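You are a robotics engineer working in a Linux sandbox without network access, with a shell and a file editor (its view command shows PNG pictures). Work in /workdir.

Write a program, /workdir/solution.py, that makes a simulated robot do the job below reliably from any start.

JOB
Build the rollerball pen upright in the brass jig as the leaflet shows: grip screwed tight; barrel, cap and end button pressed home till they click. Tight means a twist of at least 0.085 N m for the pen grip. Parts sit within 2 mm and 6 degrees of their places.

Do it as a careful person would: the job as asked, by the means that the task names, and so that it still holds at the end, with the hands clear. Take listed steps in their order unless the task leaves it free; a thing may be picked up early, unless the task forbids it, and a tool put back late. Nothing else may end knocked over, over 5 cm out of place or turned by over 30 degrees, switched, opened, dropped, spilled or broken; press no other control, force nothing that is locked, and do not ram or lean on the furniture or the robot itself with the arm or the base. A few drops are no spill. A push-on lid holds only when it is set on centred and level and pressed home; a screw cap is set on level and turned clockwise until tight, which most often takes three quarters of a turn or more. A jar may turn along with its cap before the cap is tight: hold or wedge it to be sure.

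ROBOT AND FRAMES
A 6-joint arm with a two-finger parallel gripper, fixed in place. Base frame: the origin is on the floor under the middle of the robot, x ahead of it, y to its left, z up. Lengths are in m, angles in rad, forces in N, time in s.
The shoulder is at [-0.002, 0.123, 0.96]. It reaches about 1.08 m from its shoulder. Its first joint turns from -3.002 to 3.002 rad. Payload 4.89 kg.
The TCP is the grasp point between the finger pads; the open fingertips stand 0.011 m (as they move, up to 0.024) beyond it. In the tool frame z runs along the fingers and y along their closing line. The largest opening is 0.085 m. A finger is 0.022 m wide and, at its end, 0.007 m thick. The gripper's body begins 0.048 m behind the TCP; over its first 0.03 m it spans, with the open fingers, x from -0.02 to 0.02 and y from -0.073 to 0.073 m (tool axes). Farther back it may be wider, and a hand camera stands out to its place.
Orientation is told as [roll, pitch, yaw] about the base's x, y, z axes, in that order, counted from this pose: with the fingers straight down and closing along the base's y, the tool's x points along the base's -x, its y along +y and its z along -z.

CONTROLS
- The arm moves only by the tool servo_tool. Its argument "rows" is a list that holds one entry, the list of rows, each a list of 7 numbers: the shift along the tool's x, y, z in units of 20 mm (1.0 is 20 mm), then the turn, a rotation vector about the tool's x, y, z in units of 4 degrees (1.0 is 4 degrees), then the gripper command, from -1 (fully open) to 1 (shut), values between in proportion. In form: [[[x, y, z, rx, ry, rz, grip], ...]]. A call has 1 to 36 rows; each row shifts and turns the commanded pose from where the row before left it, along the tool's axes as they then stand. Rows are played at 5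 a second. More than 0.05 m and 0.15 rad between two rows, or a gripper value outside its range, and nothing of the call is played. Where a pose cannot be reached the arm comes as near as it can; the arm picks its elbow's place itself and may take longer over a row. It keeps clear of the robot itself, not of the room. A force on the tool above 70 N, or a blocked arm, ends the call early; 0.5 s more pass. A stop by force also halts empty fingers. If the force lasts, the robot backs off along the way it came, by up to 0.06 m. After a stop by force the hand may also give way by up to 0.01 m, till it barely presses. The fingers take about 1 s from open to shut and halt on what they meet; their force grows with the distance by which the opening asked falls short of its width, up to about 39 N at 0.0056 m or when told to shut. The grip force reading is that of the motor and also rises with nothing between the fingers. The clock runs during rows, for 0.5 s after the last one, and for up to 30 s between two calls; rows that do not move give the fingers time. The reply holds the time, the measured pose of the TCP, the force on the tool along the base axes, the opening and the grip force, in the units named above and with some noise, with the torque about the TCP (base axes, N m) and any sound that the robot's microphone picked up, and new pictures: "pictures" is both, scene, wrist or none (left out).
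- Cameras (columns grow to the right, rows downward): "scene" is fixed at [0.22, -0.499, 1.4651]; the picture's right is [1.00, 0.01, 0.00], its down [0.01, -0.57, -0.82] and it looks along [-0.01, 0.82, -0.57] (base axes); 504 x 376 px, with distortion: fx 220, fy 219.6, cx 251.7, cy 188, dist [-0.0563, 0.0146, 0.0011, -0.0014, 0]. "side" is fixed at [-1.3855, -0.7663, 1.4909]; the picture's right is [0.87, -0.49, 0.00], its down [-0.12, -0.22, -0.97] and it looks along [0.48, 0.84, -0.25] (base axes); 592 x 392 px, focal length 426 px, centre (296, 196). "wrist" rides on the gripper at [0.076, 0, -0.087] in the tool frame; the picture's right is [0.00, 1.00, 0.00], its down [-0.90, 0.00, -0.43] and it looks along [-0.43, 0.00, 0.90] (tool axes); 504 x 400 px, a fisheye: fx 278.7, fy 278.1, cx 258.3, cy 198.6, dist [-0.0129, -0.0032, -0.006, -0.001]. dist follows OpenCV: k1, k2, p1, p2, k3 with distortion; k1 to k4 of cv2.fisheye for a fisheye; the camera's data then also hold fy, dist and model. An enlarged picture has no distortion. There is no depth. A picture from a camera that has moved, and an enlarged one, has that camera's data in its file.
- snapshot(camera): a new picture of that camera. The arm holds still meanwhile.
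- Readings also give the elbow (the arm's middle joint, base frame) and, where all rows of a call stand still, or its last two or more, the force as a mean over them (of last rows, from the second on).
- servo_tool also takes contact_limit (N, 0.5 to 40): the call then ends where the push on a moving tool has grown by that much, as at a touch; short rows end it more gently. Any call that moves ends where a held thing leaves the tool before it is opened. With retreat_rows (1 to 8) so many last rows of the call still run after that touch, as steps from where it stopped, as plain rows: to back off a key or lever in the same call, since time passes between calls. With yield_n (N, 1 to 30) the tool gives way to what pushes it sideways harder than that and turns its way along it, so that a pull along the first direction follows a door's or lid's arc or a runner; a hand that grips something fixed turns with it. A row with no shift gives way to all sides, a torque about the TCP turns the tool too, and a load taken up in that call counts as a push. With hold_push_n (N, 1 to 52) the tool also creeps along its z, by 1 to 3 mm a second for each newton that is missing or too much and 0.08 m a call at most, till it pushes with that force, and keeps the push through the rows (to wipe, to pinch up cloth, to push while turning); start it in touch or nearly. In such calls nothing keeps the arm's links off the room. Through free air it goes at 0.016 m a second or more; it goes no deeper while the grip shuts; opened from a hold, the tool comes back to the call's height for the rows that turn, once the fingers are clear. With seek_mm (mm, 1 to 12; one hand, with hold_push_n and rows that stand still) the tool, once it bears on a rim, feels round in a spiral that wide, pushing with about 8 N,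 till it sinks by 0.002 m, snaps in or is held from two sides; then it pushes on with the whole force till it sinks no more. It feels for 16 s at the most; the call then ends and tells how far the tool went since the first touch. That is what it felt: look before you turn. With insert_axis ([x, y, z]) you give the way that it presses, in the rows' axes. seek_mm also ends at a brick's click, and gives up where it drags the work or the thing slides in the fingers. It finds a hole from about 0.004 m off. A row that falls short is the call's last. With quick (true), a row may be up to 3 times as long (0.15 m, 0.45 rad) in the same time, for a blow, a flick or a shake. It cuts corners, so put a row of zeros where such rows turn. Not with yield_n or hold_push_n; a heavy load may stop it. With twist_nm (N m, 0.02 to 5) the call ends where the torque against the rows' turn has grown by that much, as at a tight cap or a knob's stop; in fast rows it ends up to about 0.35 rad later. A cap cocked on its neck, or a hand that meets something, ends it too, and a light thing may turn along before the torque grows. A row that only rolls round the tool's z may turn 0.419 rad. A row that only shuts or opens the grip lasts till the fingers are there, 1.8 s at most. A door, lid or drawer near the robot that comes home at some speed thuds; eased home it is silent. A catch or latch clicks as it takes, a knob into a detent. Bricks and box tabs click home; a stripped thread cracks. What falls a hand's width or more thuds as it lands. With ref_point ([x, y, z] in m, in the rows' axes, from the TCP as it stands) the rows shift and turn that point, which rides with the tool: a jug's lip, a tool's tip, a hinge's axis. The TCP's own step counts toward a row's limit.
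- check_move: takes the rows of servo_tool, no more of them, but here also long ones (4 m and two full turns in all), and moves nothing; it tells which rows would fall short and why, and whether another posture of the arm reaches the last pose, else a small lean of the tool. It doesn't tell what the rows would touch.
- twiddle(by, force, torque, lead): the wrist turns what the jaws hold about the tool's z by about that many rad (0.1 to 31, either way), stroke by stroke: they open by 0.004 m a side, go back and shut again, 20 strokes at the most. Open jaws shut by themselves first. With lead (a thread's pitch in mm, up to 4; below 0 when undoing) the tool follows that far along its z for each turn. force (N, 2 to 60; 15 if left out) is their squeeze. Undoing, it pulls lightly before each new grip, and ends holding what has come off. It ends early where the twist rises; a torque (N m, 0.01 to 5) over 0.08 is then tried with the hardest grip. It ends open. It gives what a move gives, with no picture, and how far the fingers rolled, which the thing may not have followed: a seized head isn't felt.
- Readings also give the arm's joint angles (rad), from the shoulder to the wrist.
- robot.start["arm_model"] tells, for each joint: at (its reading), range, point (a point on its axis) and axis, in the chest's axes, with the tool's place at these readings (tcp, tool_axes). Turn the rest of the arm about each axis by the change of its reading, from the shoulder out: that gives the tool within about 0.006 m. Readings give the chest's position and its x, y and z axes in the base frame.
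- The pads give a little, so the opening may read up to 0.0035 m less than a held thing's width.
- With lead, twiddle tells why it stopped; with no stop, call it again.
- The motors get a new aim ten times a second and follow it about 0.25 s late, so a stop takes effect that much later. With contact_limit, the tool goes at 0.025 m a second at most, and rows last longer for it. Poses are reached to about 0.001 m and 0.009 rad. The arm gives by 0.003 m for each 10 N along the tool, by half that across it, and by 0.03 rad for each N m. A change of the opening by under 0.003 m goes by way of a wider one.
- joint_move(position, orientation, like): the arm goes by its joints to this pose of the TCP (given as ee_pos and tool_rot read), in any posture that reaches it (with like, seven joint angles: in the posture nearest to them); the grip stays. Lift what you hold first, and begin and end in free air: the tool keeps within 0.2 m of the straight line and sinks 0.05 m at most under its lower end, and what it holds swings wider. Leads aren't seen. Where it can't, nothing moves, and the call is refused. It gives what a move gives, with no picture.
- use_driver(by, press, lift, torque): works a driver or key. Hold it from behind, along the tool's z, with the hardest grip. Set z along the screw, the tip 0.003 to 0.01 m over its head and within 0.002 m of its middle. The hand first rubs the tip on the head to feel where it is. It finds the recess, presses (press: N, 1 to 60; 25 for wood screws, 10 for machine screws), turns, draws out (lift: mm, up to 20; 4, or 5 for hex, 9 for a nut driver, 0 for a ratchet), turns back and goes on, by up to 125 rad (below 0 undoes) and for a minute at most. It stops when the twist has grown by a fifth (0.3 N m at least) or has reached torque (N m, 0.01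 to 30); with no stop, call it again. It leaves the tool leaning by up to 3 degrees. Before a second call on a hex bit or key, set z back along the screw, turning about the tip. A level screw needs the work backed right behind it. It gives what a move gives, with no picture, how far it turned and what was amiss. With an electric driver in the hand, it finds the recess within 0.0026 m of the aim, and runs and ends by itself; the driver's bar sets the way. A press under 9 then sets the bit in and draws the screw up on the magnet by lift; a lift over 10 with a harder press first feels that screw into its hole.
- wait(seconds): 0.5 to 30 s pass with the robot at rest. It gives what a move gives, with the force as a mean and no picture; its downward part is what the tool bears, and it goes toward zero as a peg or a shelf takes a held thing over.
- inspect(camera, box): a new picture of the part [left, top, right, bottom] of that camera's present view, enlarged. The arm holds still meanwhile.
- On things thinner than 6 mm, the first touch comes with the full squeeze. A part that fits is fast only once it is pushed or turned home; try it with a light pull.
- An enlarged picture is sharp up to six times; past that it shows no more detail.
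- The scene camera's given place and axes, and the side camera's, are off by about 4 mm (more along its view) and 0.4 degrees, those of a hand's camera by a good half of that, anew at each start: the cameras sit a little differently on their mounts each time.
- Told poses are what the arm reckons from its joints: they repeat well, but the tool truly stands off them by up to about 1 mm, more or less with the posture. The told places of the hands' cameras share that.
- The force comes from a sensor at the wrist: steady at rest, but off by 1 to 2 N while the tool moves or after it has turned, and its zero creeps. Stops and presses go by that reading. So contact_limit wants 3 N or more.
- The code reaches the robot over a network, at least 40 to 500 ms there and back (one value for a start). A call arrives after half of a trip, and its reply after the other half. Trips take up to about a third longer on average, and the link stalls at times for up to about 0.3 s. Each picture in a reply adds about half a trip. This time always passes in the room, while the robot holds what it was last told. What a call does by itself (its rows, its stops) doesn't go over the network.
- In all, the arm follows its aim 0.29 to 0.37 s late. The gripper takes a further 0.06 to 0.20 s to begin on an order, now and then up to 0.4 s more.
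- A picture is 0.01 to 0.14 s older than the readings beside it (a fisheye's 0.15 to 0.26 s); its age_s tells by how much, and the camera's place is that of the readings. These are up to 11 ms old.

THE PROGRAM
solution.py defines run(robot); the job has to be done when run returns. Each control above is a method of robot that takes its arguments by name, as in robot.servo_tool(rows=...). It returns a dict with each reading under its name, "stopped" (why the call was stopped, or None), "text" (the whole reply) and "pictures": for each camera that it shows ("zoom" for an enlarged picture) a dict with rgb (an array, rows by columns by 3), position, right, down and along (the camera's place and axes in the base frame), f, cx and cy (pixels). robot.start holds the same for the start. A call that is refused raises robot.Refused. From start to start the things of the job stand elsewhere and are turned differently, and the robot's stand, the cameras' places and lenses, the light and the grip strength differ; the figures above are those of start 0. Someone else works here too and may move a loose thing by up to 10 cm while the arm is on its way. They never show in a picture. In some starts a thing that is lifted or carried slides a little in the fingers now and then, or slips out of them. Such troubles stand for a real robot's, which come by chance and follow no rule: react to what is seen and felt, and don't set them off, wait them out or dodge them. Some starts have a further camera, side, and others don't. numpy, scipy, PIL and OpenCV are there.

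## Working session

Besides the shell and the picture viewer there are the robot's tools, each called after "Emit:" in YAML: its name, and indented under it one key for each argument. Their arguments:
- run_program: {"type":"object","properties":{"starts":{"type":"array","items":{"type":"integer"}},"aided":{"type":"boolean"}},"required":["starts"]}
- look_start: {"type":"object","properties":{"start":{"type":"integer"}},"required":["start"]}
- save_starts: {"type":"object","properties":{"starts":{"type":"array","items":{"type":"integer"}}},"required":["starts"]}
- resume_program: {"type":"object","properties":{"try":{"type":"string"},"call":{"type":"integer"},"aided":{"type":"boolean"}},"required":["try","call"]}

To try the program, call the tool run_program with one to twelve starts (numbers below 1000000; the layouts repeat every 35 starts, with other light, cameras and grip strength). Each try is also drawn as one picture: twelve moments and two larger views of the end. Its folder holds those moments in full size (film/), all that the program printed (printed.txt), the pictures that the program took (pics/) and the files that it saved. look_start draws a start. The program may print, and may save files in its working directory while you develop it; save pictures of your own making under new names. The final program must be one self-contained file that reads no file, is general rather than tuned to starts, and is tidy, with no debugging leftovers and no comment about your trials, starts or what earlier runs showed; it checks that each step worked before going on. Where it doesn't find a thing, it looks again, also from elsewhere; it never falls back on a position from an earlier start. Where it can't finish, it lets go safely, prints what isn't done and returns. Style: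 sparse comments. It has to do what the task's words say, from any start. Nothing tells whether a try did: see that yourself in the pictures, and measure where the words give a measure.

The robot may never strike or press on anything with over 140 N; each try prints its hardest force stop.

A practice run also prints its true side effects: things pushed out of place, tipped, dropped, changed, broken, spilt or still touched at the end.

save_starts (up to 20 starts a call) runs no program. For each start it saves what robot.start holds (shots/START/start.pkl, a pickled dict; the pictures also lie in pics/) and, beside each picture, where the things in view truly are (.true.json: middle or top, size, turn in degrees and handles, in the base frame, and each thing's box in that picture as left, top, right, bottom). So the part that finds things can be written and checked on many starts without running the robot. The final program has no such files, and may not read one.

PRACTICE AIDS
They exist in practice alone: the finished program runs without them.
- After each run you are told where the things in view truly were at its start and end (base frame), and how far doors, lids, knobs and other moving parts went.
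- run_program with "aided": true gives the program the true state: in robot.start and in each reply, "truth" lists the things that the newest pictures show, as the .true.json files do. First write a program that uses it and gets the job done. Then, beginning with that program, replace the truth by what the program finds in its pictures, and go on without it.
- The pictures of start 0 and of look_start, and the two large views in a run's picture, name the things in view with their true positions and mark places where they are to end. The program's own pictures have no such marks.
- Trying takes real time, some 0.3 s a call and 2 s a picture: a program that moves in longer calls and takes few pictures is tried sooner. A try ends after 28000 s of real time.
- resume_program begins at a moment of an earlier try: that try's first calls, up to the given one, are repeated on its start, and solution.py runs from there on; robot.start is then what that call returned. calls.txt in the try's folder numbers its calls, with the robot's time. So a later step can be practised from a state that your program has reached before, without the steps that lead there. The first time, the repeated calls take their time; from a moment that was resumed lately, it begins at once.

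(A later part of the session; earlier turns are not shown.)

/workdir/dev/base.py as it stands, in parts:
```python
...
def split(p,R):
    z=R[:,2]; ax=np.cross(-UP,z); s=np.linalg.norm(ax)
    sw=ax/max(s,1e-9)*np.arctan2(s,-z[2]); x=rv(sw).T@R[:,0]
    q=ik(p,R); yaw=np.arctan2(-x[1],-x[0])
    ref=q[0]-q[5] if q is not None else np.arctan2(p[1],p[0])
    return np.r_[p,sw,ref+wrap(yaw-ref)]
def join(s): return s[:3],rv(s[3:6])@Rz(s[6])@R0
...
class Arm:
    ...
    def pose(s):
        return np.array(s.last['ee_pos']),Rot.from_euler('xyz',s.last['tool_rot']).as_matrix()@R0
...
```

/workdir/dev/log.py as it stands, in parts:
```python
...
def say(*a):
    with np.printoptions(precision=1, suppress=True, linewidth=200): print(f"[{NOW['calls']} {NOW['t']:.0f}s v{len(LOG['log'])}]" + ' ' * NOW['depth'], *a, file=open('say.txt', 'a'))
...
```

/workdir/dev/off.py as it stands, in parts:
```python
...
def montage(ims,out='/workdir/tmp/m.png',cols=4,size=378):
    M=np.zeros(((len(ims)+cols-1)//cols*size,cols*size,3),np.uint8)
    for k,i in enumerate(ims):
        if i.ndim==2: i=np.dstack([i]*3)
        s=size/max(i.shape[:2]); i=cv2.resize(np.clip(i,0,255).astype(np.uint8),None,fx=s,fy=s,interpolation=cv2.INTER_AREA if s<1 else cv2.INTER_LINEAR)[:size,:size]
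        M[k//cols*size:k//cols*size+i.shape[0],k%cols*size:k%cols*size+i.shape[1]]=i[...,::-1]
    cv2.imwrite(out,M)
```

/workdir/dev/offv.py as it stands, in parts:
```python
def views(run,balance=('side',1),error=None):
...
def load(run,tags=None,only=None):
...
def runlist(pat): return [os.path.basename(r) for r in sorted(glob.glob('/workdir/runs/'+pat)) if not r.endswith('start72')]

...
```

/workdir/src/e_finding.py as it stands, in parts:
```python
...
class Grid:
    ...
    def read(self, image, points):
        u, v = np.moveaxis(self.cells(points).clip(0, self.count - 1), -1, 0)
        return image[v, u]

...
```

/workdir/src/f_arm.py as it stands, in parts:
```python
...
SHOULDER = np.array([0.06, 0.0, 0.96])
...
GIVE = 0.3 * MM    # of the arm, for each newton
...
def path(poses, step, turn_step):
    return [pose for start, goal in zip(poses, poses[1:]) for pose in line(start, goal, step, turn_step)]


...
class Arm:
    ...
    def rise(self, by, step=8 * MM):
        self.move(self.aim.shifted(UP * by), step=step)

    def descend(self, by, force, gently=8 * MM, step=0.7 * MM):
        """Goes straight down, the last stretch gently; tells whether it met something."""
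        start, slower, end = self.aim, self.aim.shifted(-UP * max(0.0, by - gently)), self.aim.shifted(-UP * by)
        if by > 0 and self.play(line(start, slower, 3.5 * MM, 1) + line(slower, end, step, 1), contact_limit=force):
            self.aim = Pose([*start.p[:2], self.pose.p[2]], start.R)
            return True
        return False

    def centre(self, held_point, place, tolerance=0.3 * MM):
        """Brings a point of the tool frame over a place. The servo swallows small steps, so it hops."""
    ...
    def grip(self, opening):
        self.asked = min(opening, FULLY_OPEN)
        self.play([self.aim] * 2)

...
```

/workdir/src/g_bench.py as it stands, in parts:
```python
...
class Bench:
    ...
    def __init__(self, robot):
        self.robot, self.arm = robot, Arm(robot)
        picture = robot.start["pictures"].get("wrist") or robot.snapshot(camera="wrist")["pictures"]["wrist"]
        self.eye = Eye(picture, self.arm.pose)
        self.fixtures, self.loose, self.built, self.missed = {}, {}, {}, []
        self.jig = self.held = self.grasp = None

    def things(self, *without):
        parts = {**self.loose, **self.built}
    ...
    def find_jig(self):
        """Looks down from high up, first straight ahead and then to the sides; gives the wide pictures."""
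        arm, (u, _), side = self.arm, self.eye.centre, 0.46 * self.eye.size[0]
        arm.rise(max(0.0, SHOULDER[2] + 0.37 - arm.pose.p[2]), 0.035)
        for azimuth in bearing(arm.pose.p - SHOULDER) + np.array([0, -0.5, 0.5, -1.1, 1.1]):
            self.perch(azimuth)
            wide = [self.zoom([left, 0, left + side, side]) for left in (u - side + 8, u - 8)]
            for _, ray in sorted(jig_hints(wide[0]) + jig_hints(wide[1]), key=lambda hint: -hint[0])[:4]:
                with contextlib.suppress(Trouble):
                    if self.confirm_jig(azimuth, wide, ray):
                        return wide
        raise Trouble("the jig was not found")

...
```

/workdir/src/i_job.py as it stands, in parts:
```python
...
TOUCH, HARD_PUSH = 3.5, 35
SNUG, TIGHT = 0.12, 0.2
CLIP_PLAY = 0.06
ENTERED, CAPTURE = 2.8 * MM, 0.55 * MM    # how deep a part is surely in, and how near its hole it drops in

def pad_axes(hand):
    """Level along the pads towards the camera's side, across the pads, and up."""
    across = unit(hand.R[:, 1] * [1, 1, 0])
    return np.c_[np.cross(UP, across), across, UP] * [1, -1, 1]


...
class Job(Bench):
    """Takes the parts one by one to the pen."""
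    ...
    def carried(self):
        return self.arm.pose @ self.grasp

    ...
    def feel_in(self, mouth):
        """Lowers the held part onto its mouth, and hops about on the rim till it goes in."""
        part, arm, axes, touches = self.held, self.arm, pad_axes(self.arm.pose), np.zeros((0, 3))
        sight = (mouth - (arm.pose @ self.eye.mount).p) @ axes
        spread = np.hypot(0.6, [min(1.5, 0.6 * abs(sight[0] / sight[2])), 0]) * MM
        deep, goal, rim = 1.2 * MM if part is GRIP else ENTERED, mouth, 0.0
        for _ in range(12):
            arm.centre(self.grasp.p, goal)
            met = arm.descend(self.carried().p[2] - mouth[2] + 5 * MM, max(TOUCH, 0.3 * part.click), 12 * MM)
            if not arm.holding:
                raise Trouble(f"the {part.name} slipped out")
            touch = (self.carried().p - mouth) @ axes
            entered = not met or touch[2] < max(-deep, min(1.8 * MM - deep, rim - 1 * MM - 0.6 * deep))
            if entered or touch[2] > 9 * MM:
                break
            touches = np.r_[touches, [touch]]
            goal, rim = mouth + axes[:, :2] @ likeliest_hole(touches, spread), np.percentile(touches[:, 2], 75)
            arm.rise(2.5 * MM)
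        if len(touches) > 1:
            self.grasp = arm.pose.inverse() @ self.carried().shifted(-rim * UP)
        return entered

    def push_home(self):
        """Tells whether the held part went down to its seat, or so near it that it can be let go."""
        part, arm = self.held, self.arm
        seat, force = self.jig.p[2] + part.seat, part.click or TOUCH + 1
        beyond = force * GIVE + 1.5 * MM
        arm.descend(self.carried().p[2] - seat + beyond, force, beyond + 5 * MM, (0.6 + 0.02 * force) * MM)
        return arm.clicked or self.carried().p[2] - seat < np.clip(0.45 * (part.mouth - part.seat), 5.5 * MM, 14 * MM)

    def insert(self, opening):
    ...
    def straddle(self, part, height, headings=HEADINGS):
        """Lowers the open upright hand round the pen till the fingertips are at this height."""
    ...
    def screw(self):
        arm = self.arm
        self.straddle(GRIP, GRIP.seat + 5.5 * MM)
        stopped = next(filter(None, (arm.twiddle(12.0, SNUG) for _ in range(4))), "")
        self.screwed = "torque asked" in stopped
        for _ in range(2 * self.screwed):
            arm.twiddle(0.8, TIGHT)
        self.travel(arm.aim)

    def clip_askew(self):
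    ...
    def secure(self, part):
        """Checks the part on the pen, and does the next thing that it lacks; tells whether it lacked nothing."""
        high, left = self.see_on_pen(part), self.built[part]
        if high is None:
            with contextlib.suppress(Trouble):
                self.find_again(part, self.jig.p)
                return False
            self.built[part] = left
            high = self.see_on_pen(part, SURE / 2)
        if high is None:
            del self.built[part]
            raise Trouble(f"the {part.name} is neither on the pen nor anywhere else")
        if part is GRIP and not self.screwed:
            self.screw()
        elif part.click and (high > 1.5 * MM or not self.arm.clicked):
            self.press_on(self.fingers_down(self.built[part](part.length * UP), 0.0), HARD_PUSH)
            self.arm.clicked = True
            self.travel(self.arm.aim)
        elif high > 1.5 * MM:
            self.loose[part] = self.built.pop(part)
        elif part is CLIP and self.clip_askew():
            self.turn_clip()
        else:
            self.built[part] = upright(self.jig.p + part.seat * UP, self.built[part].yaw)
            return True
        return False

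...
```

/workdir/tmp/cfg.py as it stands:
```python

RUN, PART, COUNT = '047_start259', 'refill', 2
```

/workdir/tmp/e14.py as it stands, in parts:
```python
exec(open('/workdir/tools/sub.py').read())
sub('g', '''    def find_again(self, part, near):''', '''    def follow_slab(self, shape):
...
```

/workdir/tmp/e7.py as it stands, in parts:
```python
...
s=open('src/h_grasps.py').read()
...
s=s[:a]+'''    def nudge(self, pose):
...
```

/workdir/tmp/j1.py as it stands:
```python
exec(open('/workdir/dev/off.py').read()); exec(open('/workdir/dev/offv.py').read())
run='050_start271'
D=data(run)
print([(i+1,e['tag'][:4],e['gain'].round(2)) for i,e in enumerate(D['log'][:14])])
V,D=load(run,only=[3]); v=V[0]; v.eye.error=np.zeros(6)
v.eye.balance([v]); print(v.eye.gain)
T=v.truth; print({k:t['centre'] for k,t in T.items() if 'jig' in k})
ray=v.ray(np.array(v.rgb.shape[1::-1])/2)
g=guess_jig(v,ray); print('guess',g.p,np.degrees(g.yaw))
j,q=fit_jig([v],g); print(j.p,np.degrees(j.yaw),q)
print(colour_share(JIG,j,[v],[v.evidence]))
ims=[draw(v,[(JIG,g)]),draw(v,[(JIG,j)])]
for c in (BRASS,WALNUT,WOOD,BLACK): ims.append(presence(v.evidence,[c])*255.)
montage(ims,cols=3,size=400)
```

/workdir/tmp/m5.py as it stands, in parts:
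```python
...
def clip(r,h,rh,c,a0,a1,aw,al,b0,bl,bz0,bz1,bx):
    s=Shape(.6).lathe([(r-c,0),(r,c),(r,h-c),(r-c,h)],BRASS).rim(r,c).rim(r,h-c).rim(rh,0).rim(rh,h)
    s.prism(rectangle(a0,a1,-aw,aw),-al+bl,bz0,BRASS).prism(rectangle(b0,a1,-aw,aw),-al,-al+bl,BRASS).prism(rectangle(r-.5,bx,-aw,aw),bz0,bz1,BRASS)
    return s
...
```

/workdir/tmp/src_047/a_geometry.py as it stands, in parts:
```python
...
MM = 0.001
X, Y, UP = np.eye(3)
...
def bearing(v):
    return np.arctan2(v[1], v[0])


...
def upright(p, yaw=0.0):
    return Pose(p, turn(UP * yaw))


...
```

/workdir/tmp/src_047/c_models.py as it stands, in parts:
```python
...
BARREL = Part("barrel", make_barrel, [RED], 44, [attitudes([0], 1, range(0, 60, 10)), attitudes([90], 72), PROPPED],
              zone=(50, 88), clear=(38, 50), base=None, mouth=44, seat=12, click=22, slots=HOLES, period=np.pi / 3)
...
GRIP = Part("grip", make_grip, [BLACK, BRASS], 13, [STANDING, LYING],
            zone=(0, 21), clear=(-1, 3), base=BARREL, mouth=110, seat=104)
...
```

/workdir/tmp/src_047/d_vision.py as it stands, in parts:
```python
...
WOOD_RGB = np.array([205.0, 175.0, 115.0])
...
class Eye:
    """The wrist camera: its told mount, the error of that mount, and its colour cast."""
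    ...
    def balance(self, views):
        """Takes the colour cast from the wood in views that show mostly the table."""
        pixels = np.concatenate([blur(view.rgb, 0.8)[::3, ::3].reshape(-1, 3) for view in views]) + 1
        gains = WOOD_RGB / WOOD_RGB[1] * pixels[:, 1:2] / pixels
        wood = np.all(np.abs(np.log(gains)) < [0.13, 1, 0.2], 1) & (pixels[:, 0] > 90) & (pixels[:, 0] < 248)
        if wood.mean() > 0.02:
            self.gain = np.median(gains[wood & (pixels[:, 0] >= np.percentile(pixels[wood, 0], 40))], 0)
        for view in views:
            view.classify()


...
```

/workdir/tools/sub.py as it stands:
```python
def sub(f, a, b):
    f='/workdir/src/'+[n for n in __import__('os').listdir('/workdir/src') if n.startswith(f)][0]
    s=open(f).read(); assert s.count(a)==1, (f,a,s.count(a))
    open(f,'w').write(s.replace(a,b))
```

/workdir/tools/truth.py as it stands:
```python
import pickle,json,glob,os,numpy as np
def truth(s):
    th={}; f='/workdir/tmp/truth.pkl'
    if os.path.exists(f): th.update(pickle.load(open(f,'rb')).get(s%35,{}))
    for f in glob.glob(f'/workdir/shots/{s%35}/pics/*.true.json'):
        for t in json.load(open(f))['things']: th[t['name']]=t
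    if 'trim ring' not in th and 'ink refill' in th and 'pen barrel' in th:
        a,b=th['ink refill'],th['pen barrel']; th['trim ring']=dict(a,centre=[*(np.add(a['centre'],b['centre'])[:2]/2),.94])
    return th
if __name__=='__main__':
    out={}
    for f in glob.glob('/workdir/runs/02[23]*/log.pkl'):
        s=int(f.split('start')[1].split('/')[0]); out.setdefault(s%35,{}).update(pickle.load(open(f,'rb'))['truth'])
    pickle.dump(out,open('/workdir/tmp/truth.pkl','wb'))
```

View /workdir/tmp/m.png

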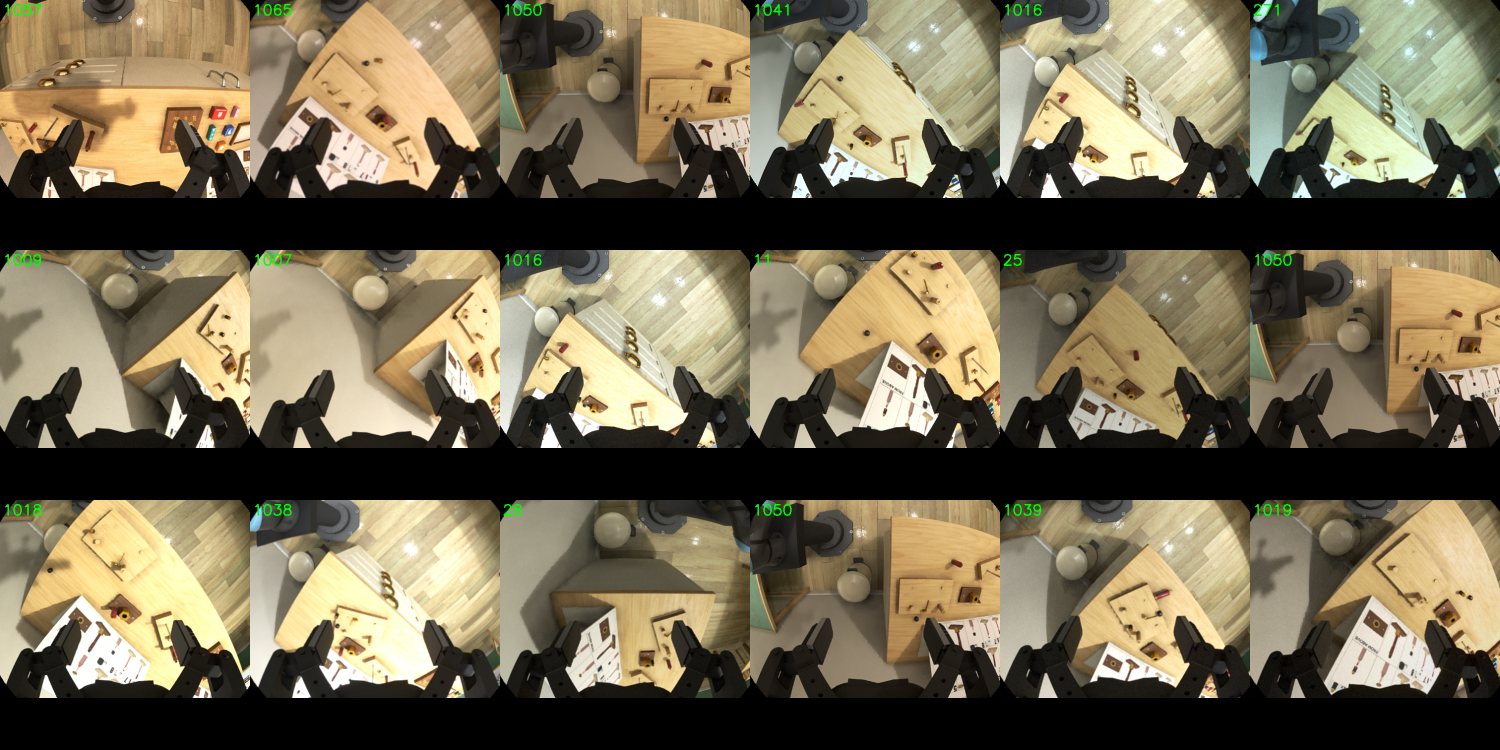

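```bash
cd /workdir; cp -r src tmp/src_050; cat > tmp/e1.py <<'E'
exec(open('/workdir/tools/sub.py').read())
sub('d','''        gains = WOOD_RGB / WOOD_RGB[1] * pixels[:, 1:2] / pixels
        wood = np.all(np.abs(np.log(gains)) < [0.13, 1, 0.2], 1) & (pixels[:, 0] > 90) & (pixels[:, 0] < 248)
        if wood.mean() > 0.02:
            self.gain = np.median(gains[wood & (pixels[:, 0] >= np.percentile(pixels[wood, 0], 40))], 0)
''','''        gains, gain = WOOD_RGB / WOOD_RGB[1] * pixels[:, 1:2] / pixels, np.ones(3)
        for window in ([0.32, 1, 0.24], [0.13, 1, 0.2]):
            wood = np.all(np.abs(np.log(gains / gain)) < window, 1) & (pixels[:, 0] > 90) & (pixels.max(1) < 248)
            if wood.mean() > 0.02:
                self.gain = gain = np.median(gains[wood & (pixels[:, 0] >= np.percentile(pixels[wood, 0], 40))], 0)
''')
sub('g','''        self.jig = self.held = self.grasp = None
''','''        self.jig = self.held = self.grasp = None
        self.ahead = bearing(self.arm.pose.p - SHOULDER)
''')
sub('g','bearing(arm.pose.p - SHOULDER) + np.array([0, -0.5, 0.5, -1.1, 1.1]):','self.ahead + np.array([0, -0.5, 0.5]):')
sub('i','CLIP_PLAY = 0.06\n','CLIP_PLAY, SEAT_PLAY = 0.06, 1.9 * MM\n')
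sub('i','''        if len(touches) > 1:
            self.grasp''','''        if len(touches) > 1 and touch[2] < rim - 1 * MM:
            self.grasp''')
sub('i','''            if entered or touch[2] > 9 * MM:
''','''            entered |= part is GRIP and len(touches) > 3 and touch[2] < 0.6 * MM    # the refill holds it in place
            if entered or touch[2] > 9 * MM:
''')
sub('i','np.clip(0.45 * (part.mouth - part.seat), 5.5 * MM, 14 * MM)','np.clip(0.45 * (part.mouth - part.seat), 5.5 * MM, 14 * MM) + THREAD')
sub('i',' + THREAD','')
sub('i','''        return arm.clicked or self.carried().p[2] - seat < np.clip(0.45 * (part.mouth - part.seat), 5.5 * MM, 14 * MM)
''','''        near = 8 * MM if part is GRIP else np.clip(0.45 * (part.mouth - part.seat), 5.5 * MM, 14 * MM)
        return arm.clicked or self.carried().p[2] - seat < near
''')
sub('i','''        self.straddle(GRIP, GRIP.seat + 5.5 * MM)
''','''        self.straddle(GRIP, GRIP.seat + 5.5 * MM)
        if self.screwed:    # tight and yet too high: the barrel has come up in the jig
            arm.grip(0.0)
            arm.descend(3 * MM + BARREL.click * GIVE, BARREL.click)
            arm.grip(GRIP.girth + 10 * MM)
            self.straddle(GRIP, GRIP.seat + 5.5 * MM)
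''')
sub('i','''        if part is GRIP and not self.screwed:
            self.screw()
        elif part.click and (high > 1.5 * MM or not self.arm.clicked):''','''        if part is GRIP and (high > SEAT_PLAY or not self.screwed):
            self.screw()
        elif part.click and (high > SEAT_PLAY or not self.arm.clicked):''')
sub('i','''        elif high > 1.5 * MM:
''','''        elif high > SEAT_PLAY:
''')
E
python3 tmp/e1.py; export OMP_NUM_THREADS=1 OPENBLAS_NUM_THREADS=1; python3 tmp/j1.py; cat > tmp/j2.py <<'E'
exec(open('/workdir/dev/off.py').read()); exec(open('/workdir/dev/offv.py').read())
class V:
    def __init__(s,e): s.rgb=e['pic']['rgb']
    def classify(s): pass
out=[]
for run in runlist('0[3-5]*'):
    f=f'/workdir/runs/{run}/views.pkl'
    if not os.path.exists(f) or run[:3]<'035': continue
    es=[]
    with open(f,'rb') as h:
        while h.peek(1) and len(es)<18: es.append(pickle.load(h))
    c=[e for e in es if e['tag']=='calibrate']
    if len(c)<3: continue
    eye=Eye.__new__(Eye); eye.gain=np.ones(3); eye.balance([V(e) for e in c]); g=np.log(eye.gain/es[-1]['gain'])[[0,2]]
    j=[i for i,e in enumerate(es) if e['tag']=='confirm_jig'][-3]; eye.balance([V(es[j])]); h=np.log(eye.gain/es[-1]['gain'])[[0,2]]
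    out.append((*g,*h))
A=np.array(out); np.set_printoptions(precision=3); print(len(A),A.mean(0),A.std(0),abs(A).max(0))
E
python3 tmp/j2.py; awk 'length>120' src/*.py
```

```text
[(1, 'find', array([1., 1., 1.])), (2, 'find', array([1., 1., 1.])), (3, 'conf', array([1., 1., 1.])), (4, 'conf', array([1.13, 1.  , 0.98])), (5, 'conf', array([1.11, 1.  , 0.96])), (6, 'conf', array([1.12, 1.  , 0.91])), (7, 'find', array([1.  , 1.  , 0.95])), (8, 'find', array([1.  , 1.  , 0.95])), (9, 'conf', array([1.  , 1.  , 0.95])), (10, 'conf', array([1.03, 1.  , 0.93])), (11, 'conf', array([1.03, 1.  , 0.93])), (12, 'conf', array([1.13, 1.  , 0.95])), (13, 'find', array([1.13, 1.  , 0.95])), (14, 'find', array([1.13, 1.  , 0.95]))]
[1.22 1.   0.93]
{}
guess [0.69 0.28 0.81] 48.98731341287028
[0.63 0.29 0.89] 45.05093491133833 0.41485343184201706
0.6645336837748331
53 [-0.001 -0.001  0.     0.001] [0.004 0.002 0.02  0.019] [0.027 0.009 0.135 0.054]
```

```bash
cd /workdir; cat tools/res.sh tools/build.sh; cat dev/resume.py 2>/dev/null; ls dev tools; python3 - <<'E'
exec(open('/workdir/tools/sub.py').read())
sub('i','''            arm.grip(GRIP.girth + 10 * MM)
            self.straddle(GRIP, GRIP.seat + 5.5 * MM)
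''','')
E
export OMP_NUM_THREADS=1; sed -i 's/    out.append((\*g,\*h))/    out.append((*g,*h))\n    if abs(h).max()>.035 or abs(g).max()>.012: print(run,g,h,j)/' tmp/j2.py; python3 tmp/j2.py
```

```text
# tools/res.sh 028_start152 "end button" [count] [extra files]: builds a resuming solution.py and prints the call to resume at
cd /workdir; printf "\nRUN, PART, COUNT = '%s', '%s', %s\n" "$1" "$2" "${3:-9}" > tmp/cfg.py
cat src/*.py dev/log.py dev/resume.py tmp/cfg.py "${@:4}" > solution.py; python3 -m py_compile solution.py
python3 -c "
import pickle; print({n:c for n,c,s in pickle.load(open('runs/$1/log.pkl','rb'))['events']})"
cd /workdir; cat src/*.py dev/log.py "$@" > solution.py; python3 -m py_compile solution.py && echo built

# ---- resume from the start of a part of an earlier run (RUN, PART set below)
def build(self):
    s = {n: s for n, c, s in pickle.load(open(f'/workdir/runs/{RUN}/log.pkl', 'rb'))['events']}[PART]
    th = {n: Pose(*p) for n, p in s['things'].items()}; by = {p.name: p for p in PARTS}
    self.jig = th['jig']; self.fixtures = {JIG: th['jig'], LEAFLET: th['leaflet'], WALL: th['leaflet'], BOARD: th['board'], BLOCK: th['block']}
    self.built = {by[n]: th[n] for n in s['built']}; self.loose = {p: th[p.name] for p in PARTS if p.name in th and p not in self.built}
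    self.eye.error, self.eye.gain = s['error'], s['gain']; self.arm.asked = self.arm.opening
    for part in PARTS[PARTS.index(by[PART]):][:globals().get('COUNT', 9)]:
        self.mount(part); self.done.append(part)
Job.build = build
dev:
base.py
e1.py
e10.py
e11.py
e12.py
e13.py
e14.py
e2.py
e3.py
e4.py
e5.py
e6.py
e7.py
e8.py
e9.py
inject.py
log.py
meas.py
off.py
offv.py
r1.py
r2.py
r30.py
r31.py
r32.py
r33.py
r40.py
r41.py
r42.py
r43.py
r45.py
resume.py
slide.py
state.py
trace.py

tools:
build.sh
last.sh
mont.py
rep.py
res.sh
sub.py
summ.py
truth.py
035_start146 [-0.03 -0.01] [-0.14 -0.03] 2
035_start151 [ 0. -0.] [ 0.01 -0.04] 2
037_start198 [-0.  0.] [-0.02  0.05] 2
037_start204 [-0.01 -0.  ] [-0.01 -0.01] 2
038_start190 [ 0. -0.] [ 0.01 -0.05] 2
047_start289 [ 0. -0.] [-0.02  0.04] 2
53 [-0.001 -0.001  0.     0.001] [0.004 0.002 0.02  0.019] [0.027 0.009 0.135 0.054]
```

```bash
cd /workdir; export OMP_NUM_THREADS=1; cat > tmp/j7.py <<'E'
exec(open('/workdir/dev/off.py').read()); exec(open('/workdir/dev/offv.py').read())
ims=[]
for run in ['035_start146','037_start198','038_start190','047_start289']:
    es=[]
    with open(f'/workdir/runs/{run}/views.pkl','rb') as h:
        while h.peek(1) and len(es)<8: es.append(pickle.load(h))
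    im=es[2]['pic']['rgb']; print(run,es[3]['gain'],es[-1]['gain'],(im.max(2)>=248).mean(),np.median(im.reshape(-1,3),0)); ims.append(im)
montage(ims,size=300)
E
python3 tmp/j7.py
```

```text
035_start146 [0.96 1.   1.  ] [0.96 1.   1.  ] 0.8194680650037793 [255. 254. 170.]
037_start198 [0.99 1.   1.01] [0.99 1.   1.01] 0.018026423532375914 [209. 174. 112.]
038_start190 [1.06 1.   0.88] [1.06 1.   0.88] 0.0053067523305618544 [225. 202. 145.]
047_start289 [1.01 1.   1.  ] [1.01 1.   1.  ] 0.033182949105568155 [211. 179. 116.]
```

View /workdir/tmp/m.png

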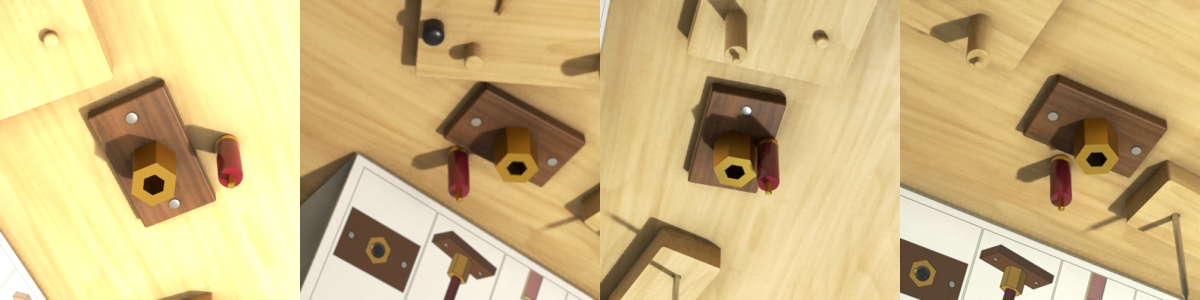

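```bash
cd /workdir; export OMP_NUM_THREADS=1; python3 - <<'E'
exec(open('/workdir/tools/sub.py').read())
sub('d','''pixels, np.ones(3)
        for window in ([0.32, 1, 0.24], [0.13, 1, 0.2]):''','''pixels, np.array([1.09, 1, 0.97])
        for window in ([0.21, 1, 0.22], [0.12, 1, 0.18]):''')
E
python3 tmp/j2.py; python3 tmp/j1.py | tail -4; sed -n '/def feel_in/,/def insert/p;/def screw/,/def clip_askew/p' src/i_job.py
cat > dev/rim.py <<'E'

# ---- dev: leave the grip on the thread's rim
_feel = Job.feel_in
def feel_in(self, mouth):
    if self.held is not GRIP: return _feel(self, mouth)
    arm, axes = self.arm, pad_axes(self.arm.pose)
    for k in range(8):
        arm.centre(self.grasp.p, mouth + axes[:, :2] @ (np.array([np.cos(2.4 * k), np.sin(2.4 * k)]) * (0.9 + 0.1 * k) * MM))
        arm.descend(self.carried().p[2] - mouth[2] + 5 * MM, TOUCH, 12 * MM)
        z = self.carried().p[2] - mouth[2]
        if -0.9 * MM < z < 1.2 * MM: return True
        arm.rise(4.5 * MM)
    return _feel(self, mouth)
Job.feel_in = feel_in
E
bash tools/res.sh 047_start287 grip 1 dev/rim.py
```

```text
035_start151 [ 0. -0.] [ 0.01 -0.04] 2
037_start198 [ 0. -0.] [-0.02  0.05] 2
038_start190 [ 0. -0.] [ 0.01 -0.05] 2
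53 [ 0.    -0.001  0.003  0.002] [0.001 0.002 0.008 0.019] [0.006 0.007 0.025 0.055]
{}
guess [0.69 0.28 0.81] 48.98731341287028
[0.63 0.29 0.89] 45.05033113249263 0.41529397778736815
0.6648144370929938
    def feel_in(self, mouth):
        """Lowers the held part onto its mouth, and hops about on the rim till it goes in."""
        part, arm, axes, touches = self.held, self.arm, pad_axes(self.arm.pose), np.zeros((0, 3))
        sight = (mouth - (arm.pose @ self.eye.mount).p) @ axes
        spread = np.hypot(0.6, [min(1.5, 0.6 * abs(sight[0] / sight[2])), 0]) * MM
        deep, goal, rim = 1.2 * MM if part is GRIP else ENTERED, mouth, 0.0
        for _ in range(12):
            arm.centre(self.grasp.p, goal)
            met = arm.descend(self.carried().p[2] - mouth[2] + 5 * MM, max(TOUCH, 0.3 * part.click), 12 * MM)
            if not arm.holding:
                raise Trouble(f"the {part.name} slipped out")
            touch = (self.carried().p - mouth) @ axes
            entered = not met or touch[2] < max(-deep, min(1.8 * MM - deep, rim - 1 * MM - 0.6 * deep))
            entered |= part is GRIP and len(touches) > 3 and touch[2] < 0.6 * MM    # the refill holds it in place
            if entered or touch[2] > 9 * MM:
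                break
            touches = np.r_[touches, [touch]]
            goal, rim = mouth + axes[:, :2] @ likeliest_hole(touches, spread), np.percentile(touches[:, 2], 75)
            arm.rise(2.5 * MM)
        if len(touches) > 1 and touch[2] < rim - 1 * MM:
            self.grasp = arm.pose.inverse() @ self.carried().shifted(-rim * UP)
        return entered

    def push_home(self):
        """Tells whether the held part went down to its seat, or so near it that it can be let go."""
        part, arm = self.held, self.arm
        seat, force = self.jig.p[2] + part.seat, part.click or TOUCH + 1
        beyond = force * GIVE + 1.5 * MM
        arm.descend(self.carried().p[2] - seat + beyond, force, beyond + 5 * MM, (0.6 + 0.02 * force) * MM)
        near = 8 * MM if part is GRIP else np.clip(0.45 * (part.mouth - part.seat), 5.5 * MM, 14 * MM)
        return arm.clicked or self.carried().p[2] - seat < near

    def insert(self, opening):
    def screw(self):
        arm = self.arm
        self.straddle(GRIP, GRIP.seat + 5.5 * MM)
        if self.screwed:    # tight and yet too high: the barrel has come up in the jig
            arm.grip(0.0)
            arm.descend(3 * MM + BARREL.click * GIVE, BARREL.click)
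        stopped = next(filter(None, (arm.twiddle(12.0, SNUG) for _ in range(4))), "")
        self.screwed = "torque asked" in stopped
        for _ in range(2 * self.screwed):
            arm.twiddle(0.8, TIGHT)
        self.travel(arm.aim)

    def clip_askew(self):
{'barrel': 81, 'refill': 109, 'trim ring': 137, 'grip': 191, 'cap': 229, 'clip': 258, 'end button': 303}
```

Emit:
resume_program:
  try: "047_start287"
  call: 191

```text
start 287: the program ran to its end; ended at 662 s after 60 calls; force stops 0; side effects: none; picture: runs/055_start287/film.png
truly, at the start (base frame, m): ink refill middle [0.586, -0.048, 0.967], turned -113.0 degrees; trim ring middle [0.61, 0.008, 0.94], turned -113.0 degrees; pocket clip middle [0.643, -0.379, 0.925], turned 24.0 degrees; pen barrel middle [0.633, 0.063, 0.955], turned -113.0 degrees; pen grip middle [0.822, -0.072, 0.915], turned -13.0 degrees; pen cap middle [0.638, -0.179, 0.928], turned -56.0 degrees; end button middle [0.711, -0.144, 0.919], turned -155.0 degrees; peg board middle [0.69, -0.334, 0.934], turned -88.0 degrees; pen parts block middle [0.61, 0.008, 0.922], turned -113.0 degrees
truly, at the end (base frame, m): ink refill middle [0.741, -0.155, 0.978], turned -105.0 degrees; trim ring middle [0.74, -0.155, 1.002], turned -124.0 degrees; pocket clip middle [0.643, -0.379, 0.925], turned 24.0 degrees; pen barrel middle [0.74, -0.155, 0.961], turned -95.0 degrees; pen grip middle [0.74, -0.155, 1.019], turned -36.0 degrees; pen cap middle [0.638, -0.179, 0.928], turned -56.0 degrees; end button middle [0.711, -0.144, 0.919], turned -155.0 degrees; pen parts block middle [0.61, 0.008, 0.922], turned -113.0 degrees; leaflet middle [0.952, -0.1, 1.033], turned -91.0 degrees; peg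 board middle [0.69, -0.334, 0.934], turned -88.0 degrees; top drawer middle [0.725, -0.15, 0.779], slid to 0.0 (shut 0.0, open 0.475)
truly, parts that move: top drawer slides from 0 (shut) to 475 (open) mm: 0 at the start, 0 to 0 on the way, 0 at the end; second drawer slides from 0 (shut) to 475 (open) mm: 0 at the start, 0 to 0 on the way, 0 at the end
```

```bash
cd /workdir; cut -c1-150 runs/055_start287/say.txt; bash tools/res.sh 047_start258 grip 1 dev/rim.py
```

```text
[1 0s v0] == grip
[1 0s v0]  plan direct 1.0 lean 0 -> 0 open 21.7
[4 452s v1]   fit approach q 0.16 moved [ 0.1 -0.1 -0. ] turn [-0.   0.4  0. ] 
[6 458s v1]  picked w 13.6 miss [0.  0.1 0.5]
[9 463s v2]   fit fit_grasp q 0.64 moved [0.7 1.  0.5] turn [-0.1  0.4  0. ] 
[9 463s v2]   fit fit_grasp q 0.69 moved [-0.3  1.4  2. ] turn [-0.5 -0.1 -0. ] 
[9 463s v2]   fit fit_grasp q 0.69 moved [-0.2  0.1  0.3] turn [-0.  -0.1 -0. ] 
[10 463s v3]   pen off [-1.   0.1]
[15 477s v3]    descend 51.2 3.5 free foot [ -1.5   0.2 114.4] F [-0.3, 0.3, 0.2]
[19 485s v3]    descend 9.8 3.5 met foot [ -1.7   0.5 108.4] F [-0.2, 0.3, -0.2]
[24 494s v3]    descend 9.1 3.5 met foot [ -0.3   0.  107.6] F [-0.3, 1.3, 0.3]
[29 503s v3]    descend 7.5 3.5 met foot [ -0.5   0.6 107.9] F [0.1, 0.1, 0.9]
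[32 508s v3]    descend 7.6 3.5 met foot [ -1.5  -0.1 110.3] F [0.0, 0.3, 0.6]
[33 510s v3]     descend 9.1 4.5 met foot [ -1.7  -0.1 110.1] F [1.0, 0.1, 0.4]
[40 523s v5]    fit see_on_pen q 0.4 moved [-1.6 -0.1  3.7] turn [ 0.4 -0.6  0. ] 
[40 523s v5]  on pen 3.7 yaw 0.0
[43 530s v6]    pen off [-0.9 -0.5]
[48 589s v6]      twiddle 12.008 [0.7398, -0.1549, 1.0333] [-0.12, -0.03, 0.05]
[49 625s v6]      * twiddle  the twist at the wrist rose to the torque asked for [0.2, -0.8, 0.1]
[49 625s v6]      twiddle 6.702 [0.7398, -0.156, 1.0327] [0.1, 0.04, -0.02]
[50 633s v6]      twiddle 0.803 [0.7397, -0.1557, 1.0327] [0.31, 0.16, -0.06]
[51 646s v6]      * twiddle  the twist at the wrist rose to the torque asked for [0.8, -2.7, 1.1]
[51 646s v6]      twiddle 0.157 [0.7396, -0.1559, 1.0327] [0.36, 0.15, -0.08]
[53 650s v6]  screw
[57 657s v8]    fit see_on_pen q 0.35 moved [0.3 0.1 0.8] turn [ 0.  -0.2  0. ] 
[57 657s v8]  on pen 0.8 yaw 0.0
[59 661s v8] empty_hand
[60 662s v8] end cpu 3
{'barrel': 83, 'refill': 114, 'trim ring': 144, 'grip': 169, 'cap': 208, 'clip': 237, 'end button': 301}
```

```bash
cd /workdir; cat > dev/crept.py <<'E'

_mount = Job.mount
def mount(self, part):
    if part is GRIP:
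        self.loose.pop(GRIP); self.built[GRIP] = upright(self.jig.p + GRIP.seat * UP); self.screwed = True
    _mount(self, part)
Job.mount = mount
E
bash tools/res.sh 050_start267 grip 2 dev/crept.py
```

```text
{'barrel': 83, 'refill': 111, 'trim ring': 138, 'grip': 179}
```

Emit:
resume_program:
  try: "050_start267"
  call: 452

```text
start 267: the program ran to its end; ended at 1299 s after 100 calls; force stops 0; side effects: none; picture: runs/056_start267/film.png
truly, at the start (base frame, m): ink refill middle [0.677, 0.508, 0.967], turned -139.0 degrees; trim ring middle [0.722, 0.547, 0.94], turned -139.0 degrees; pocket clip middle [0.72, 0.215, 0.907], turned -21.0 degrees; pen barrel middle [0.767, 0.586, 0.955], turned -139.0 degrees; pen grip middle [0.673, 0.354, 0.915], turned 141.0 degrees; pen cap middle [0.872, 0.376, 0.928], turned 149.0 degrees; end button middle [0.737, 0.419, 0.907], turned 36.0 degrees
truly, at the end (base frame, m): ink refill middle [0.767, 0.358, 0.978], turned -154.0 degrees; trim ring middle [0.768, 0.358, 1.003], turned -77.0 degrees; pocket clip middle [0.72, 0.215, 0.907], turned -21.0 degrees; pen barrel middle [0.767, 0.357, 0.962], turned -140.0 degrees; pen cap middle [0.767, 0.357, 1.034], turned 128.0 degrees; end button middle [0.737, 0.419, 0.907], turned 36.0 degrees; leaflet middle [0.888, 0.171, 1.033], turned -129.0 degrees; peg board middle [0.634, 0.251, 0.934], turned -135.0 degrees; pen parts block middle [0.722, 0.546, 0.922], turned -139.0 degrees; top drawer middle [0.76, 0.371, 0.779], slid to 0.0 (shut 0.0, open 0.475)
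truly, parts that move: top drawer slides from 0 (shut) to 475 (open) mm: 0 at the start, 0 to 0 on the way, 0 at the end; second drawer slides from 0 (shut) to 475 (open) mm: 0 at the start, 0 to 0 on the way, 0 at the end
```

```bash
cd /workdir; cut -c1-150 $(ls -d runs/*_start267 | tail -1)/say.txt
```

```text
[1 0s v0] == grip
[5 996s v2]    fit see_on_pen q 0.45 moved [-0.4  0.1  2.5] turn [-0.1 -0.2 -0. ] 
[5 996s v2]  on pen 2.5 yaw -0.0
[8 1002s v3]    pen off [0.1 0.4]
[13 1047s v3]      * twiddle  the twist at the wrist rose to the torque asked for [0.5, 0.2, -0.1]
[13 1047s v3]      twiddle 2.723 [0.7678, 0.3578, 1.0324] [-0.07, 0.05, 0.02]
[14 1055s v3]      twiddle 0.803 [0.7683, 0.3573, 1.0324] [0.12, -0.06, 0.0]
[15 1062s v3]      twiddle 0.803 [0.7687, 0.3572, 1.0324] [0.23, -0.04, -0.01]
[17 1066s v3]  screw
[21 1073s v5]    fit see_on_pen q 0.45 moved [-0.   0.2  2.3] turn [-0.2 -0.1 -0. ] 
[21 1073s v5]  on pen 2.3 yaw -0.0
[24 1078s v6]    pen off [0.2 0.6]
[31 1104s v6]      * twiddle  the twist at the wrist rose to the torque asked for [-0.2, -0.1, -0.5]
[31 1104s v6]      twiddle 0.017 [0.7687, 0.3576, 1.0336] [0.01, 0.0, -0.01]
[32 1112s v6]      twiddle 0.803 [0.7687, 0.3567, 1.0337] [0.2, -0.09, -0.04]
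[33 1120s v6]      twiddle 0.803 [0.7677, 0.3557, 1.0337] [0.37, -0.1, -0.06]
[35 1124s v6]  screw
[39 1130s v8]    fit see_on_pen q 0.51 moved [-0.1  0.1  2.2] turn [ 0.   0.1 -0. ] 
[39 1130s v8]  on pen 2.2 yaw -0.0
[42 1136s v9]    pen off [0.3 0.4]
[46 1157s v9]      * twiddle  the twist at the wrist rose to the torque asked for [0.0, 0.0, -0.3]
[46 1157s v9]      twiddle 0.0 [0.7681, 0.3577, 1.0338] [-0.01, 0.01, 0.02]
[47 1165s v9]      twiddle 0.803 [0.7678, 0.3572, 1.0337] [0.19, -0.04, -0.01]
[48 1173s v9]      twiddle 0.803 [0.7676, 0.3568, 1.0336] [0.32, -0.14, -0.03]
[50 1177s v9]  screw
[54 1184s v11]    fit see_on_pen q 0.51 moved [0.  0.1 2. ] turn [ 0.1  0.1 -0. ] 
[54 1184s v11]  on pen 2.0 yaw -0.0
[57 1189s v12]    pen off [0.2 0.5]
[62 1212s v12]      * twiddle  the twist at the wrist rose to the torque asked for [0.2, -0.3, -0.4]
[62 1212s v12]      twiddle 0.0 [0.7688, 0.3579, 1.0338] [0.06, 0.05, -0.02]
[63 1220s v12]      twiddle 0.803 [0.7695, 0.3575, 1.0336] [0.26, 0.0, -0.03]
[64 1228s v12]      twiddle 0.803 [0.768, 0.3558, 1.0336] [0.37, -0.14, -0.04]
[66 1232s v12]  screw
[70 1239s v14]    fit see_on_pen q 0.52 moved [-0.1  0.3  1.8] turn [-0.   0.1 -0. ] 
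[70 1239s v14]  on pen 1.8 yaw -0.0
[70 1239s v14] == cap
[70 1239s v14]  plan direct 0.92 lean 9 -> 9 open 25.7
[73 1244s v15]   fit approach q 0.43 moved [ 0.   0.3 -0. ] turn [ 0.2 -0.1  0. ] 
[75 1250s v15]  picked w 17.1 miss [0.1 0.5 0.2]
[78 1255s v16]   fit fit_grasp q 0.31 moved [ 0.9 -0.3  0.2] turn [0.5 0.4 0. ] 
[78 1255s v16]   fit fit_grasp q 0.34 moved [ 1.5  0.  -0.5] turn [ 0.7  1.1 -0. ] 
[78 1255s v16]   fit fit_grasp q 0.34 moved [ 0.3  0.1 -0.3] turn [-0.1  0.3 -0. ] 
[79 1255s v17]   pen off [0.3 0. ]
[84 1267s v17]    descend 33.4 3.5 free foot [  0.8   0.2 130.3] F [0.0, 0.1, 0.2]
[88 1276s v17]     descend 9.4 6.0 free foot [  0.9   0.2 120.5] F [0.2, 0.2, 0.2]
[88 1276s v17]  feel_in True
[89 1280s v17]       * servo_tool heard: snap None [-1.5, -0.3, 16.4]
[89 1280s v17]     descend 24.0 20 free foot [  1.2   0.3 105. ] F [-1.5, -0.3, 16.4]
[97 1293s v19]    fit see_on_pen q 0.46 moved [ 0.3 -0.3  1.7] turn [ 0.1 -0.   0. ] 
[97 1293s v19]  on pen 1.7 yaw 0.0
[99 1297s v19] empty_hand
[100 1299s v19] end cpu 7
```

```bash
cd /workdir; cat > tmp/j8.py <<'E'
import glob,re,sys,pickle,os
for f in sorted(glob.glob('/workdir/runs/0[3-5]*/say.txt')):
    t=open(f).read()
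    if f.split('/')[-2][:3]<'035' or 'twiddle' not in t: continue
    out=[]; star=''
    for l in t.split('\n'):
        if '* twiddle' in l: star='*' if 'torque asked' in l else '?'+l[-80:]
        m=re.search(r'  twiddle (\S+) \[\S+ \S+ (\S+)\] \[\S+ \S+ (\S+)\]',l)
        if m: out.append(f"{float(m[1]):.2f}{star}"); star=''
    y=''
    with open(f.replace('say.txt','views.pkl'),'rb') as h:
        ys=[]
        while h.peek(1):
            e=pickle.load(h)
            if not e['truth'] : break
            T={t['name']:t for t in e['truth']}
            if e['tag']=='see_on_pen' and e['part']=='grip' and 'pen grip' in T and 'pen barrel' in T:
                k=[k for k in T['pen grip'] if 'turn' in k or 'yaw' in k][0]
                ys.append((round((T['pen grip'][k]-T['pen barrel'][k])%360),round(1e3*(T['pen grip']['centre'][2]-T['pen barrel']['centre'][2]))))
    print(f.split('/')[-2][:3],f.split('start')[1][:3],' '.join(out)[:60],ys[1::2])
E
python3 tmp/j8.py
```

```text
035 144 12.01 7.24* 0.19* 0.80 [(122, 61), (97, 58)]
035 146 12.01 6.67* 0.26* 0.00* [(136, 61), (136, 61), (104, 58)]
035 150 12.01 6.82* 0.80 0.80 [(37, 61), (14, 58)]
035 151 12.01 6.81* 0.80 0.80 [(248, 61), (229, 58)]
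035 153 12.01 7.12* 0.80 0.80 [(328, 61), (305, 58)]
035 156 12.01 6.65* 0.26* 0.00* [(189, 61), (159, 58)]
035 157 12.01 6.72* 0.10* 0.16* [(263, 61), (236, 58)]
037 193 12.01 6.82* 0.80 0.80 []
037 194 12.01 6.67* 0.80 0.02* []
037 196 12.01 7.09* 0.80 0.80 []
037 198 12.01 6.67* 0.80 0.80 []
037 200 12.01 6.84* 0.00* 0.00* []
037 203 12.01 7.16* 0.80 0.02* []
037 204 12.01 7.29* 0.00* 0.02* []
037 206 12.01 7.16* 0.00* 0.42* []
038 190 12.01 6.68* 0.80 0.26* [(234, 61), (209, 58)]
038 192 12.01 7.14* 0.14* 0.10* [(278, 61), (236, 58)]
038 209 12.01 7.10* 0.80 0.80 [(94, 61), (72, 58)]
038 211 12.01 6.89* 0.80 0.80 [(174, 61), (151, 58)]
038 217 12.01 7.10* 0.80 0.00* [(68, 61), (43, 58)]
040 222 12.01 6.68* 0.80 0.80 []
040 230 12.01 7.09* 0.80 0.80 []
040 234 12.01 6.82* 0.00* 0.80 []
040 238 12.01 7.14* 0.80 0.24* []
040 240 12.01 6.82* 0.00* 0.00* []
040 243 12.01 7.38* 0.30* 0.02* []
040 246 12.01 6.82* 0.80 0.12* []
040 247 12.01 6.81* 0.12* 0.80 []
046 245 12.01 6.81* 0.09* 0.00* []
046 248 12.01 7.14* 0.80 0.80 []
046 249 12.01 7.14* 0.80 0.80 []
046 250 12.01 6.72* 0.02* 0.02* []
046 251 12.01 7.09* 0.80 0.80 []
046 252 12.01 7.14* 0.24* 0.44* []
046 253 12.01 6.67* 0.80 0.80 []
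046 254 12.01 6.88* 0.02* 0.02* []
047 255 12.01 6.84* 0.80 0.80 []
047 256 12.01 6.86* 0.02* 0.02* []
047 258 12.01 6.70* 0.02* 0.80 []
047 259 12.01 7.09* 0.80 0.80 []
047 261 12.01 6.86* 0.42* 0.44* []
047 283 12.01 7.16* 0.80 0.80 []
047 287 12.01 6.72* 0.80 0.80 []
047 289 12.01 6.86* 0.80 0.80 []
050 260 12.01 7.09* 0.80 0.12* [(292, 61), (267, 58)]
050 262 12.01 7.16* 0.80 0.80 [(9, 61), (346, 58)]
050 267 12.01 7.10* 0.80 0.80 [(261, 61), (235, 58), (200, 1), (200, 1), (183, 4), (183, 4)]
050 272 12.01 7.10* 0.80 0.14* [(258, 61), (230, 58)]
050 277 12.01 6.89* 0.02* 0.80 [(266, 61), (241, 58)]
055 287 12.01 6.70* 0.80 0.16* []
056 267 2.72* 0.80 0.80 0.02* 0.80 0.80 0.00* 0.80 0.80 0.00* 0.80 0 []
```

```bash
cd /workdir; bash tools/build.sh; cp -r src tmp/src_057; for s in 260 262 272 277; do grep -h "RAISED\|MOVED" runs/050_start$s/say.txt | grep -v SLIDE | cut -c1-150 | head -8; echo; done
```

```text
built
[151 327s v45]  pick RAISED Trouble('the fingers missed the refill')

[122 281s v45]  pick RAISED Trouble('the fingers missed the refill')
[135 306s v48]  pick RAISED Trouble('the fingers missed the refill')
[203 447s v62]  !! MOVED pen cap [0.547, 0.353, 0.928] [0.541, 0.355, 0.928] 0 0 last seen 202
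[203 447s v62]  MOVE RAISED a move ended early (stopped in row 14: the held thing left t goal [ 660.4  291.6 1079.5] lean 1 roll 5 easy True miss [-0.

[161 374s v54]  MOVE RAISED a move ended early (stopped in row 11: the held thing left t goal [ 694.7  334.7 1071.6] lean 1 roll -6 easy True miss [-0

[126 266s v46]  pick RAISED Trouble('the fingers missed the refill')
[168 342s v55]  pick RAISED Trouble('the fingers missed the trim ring')
```

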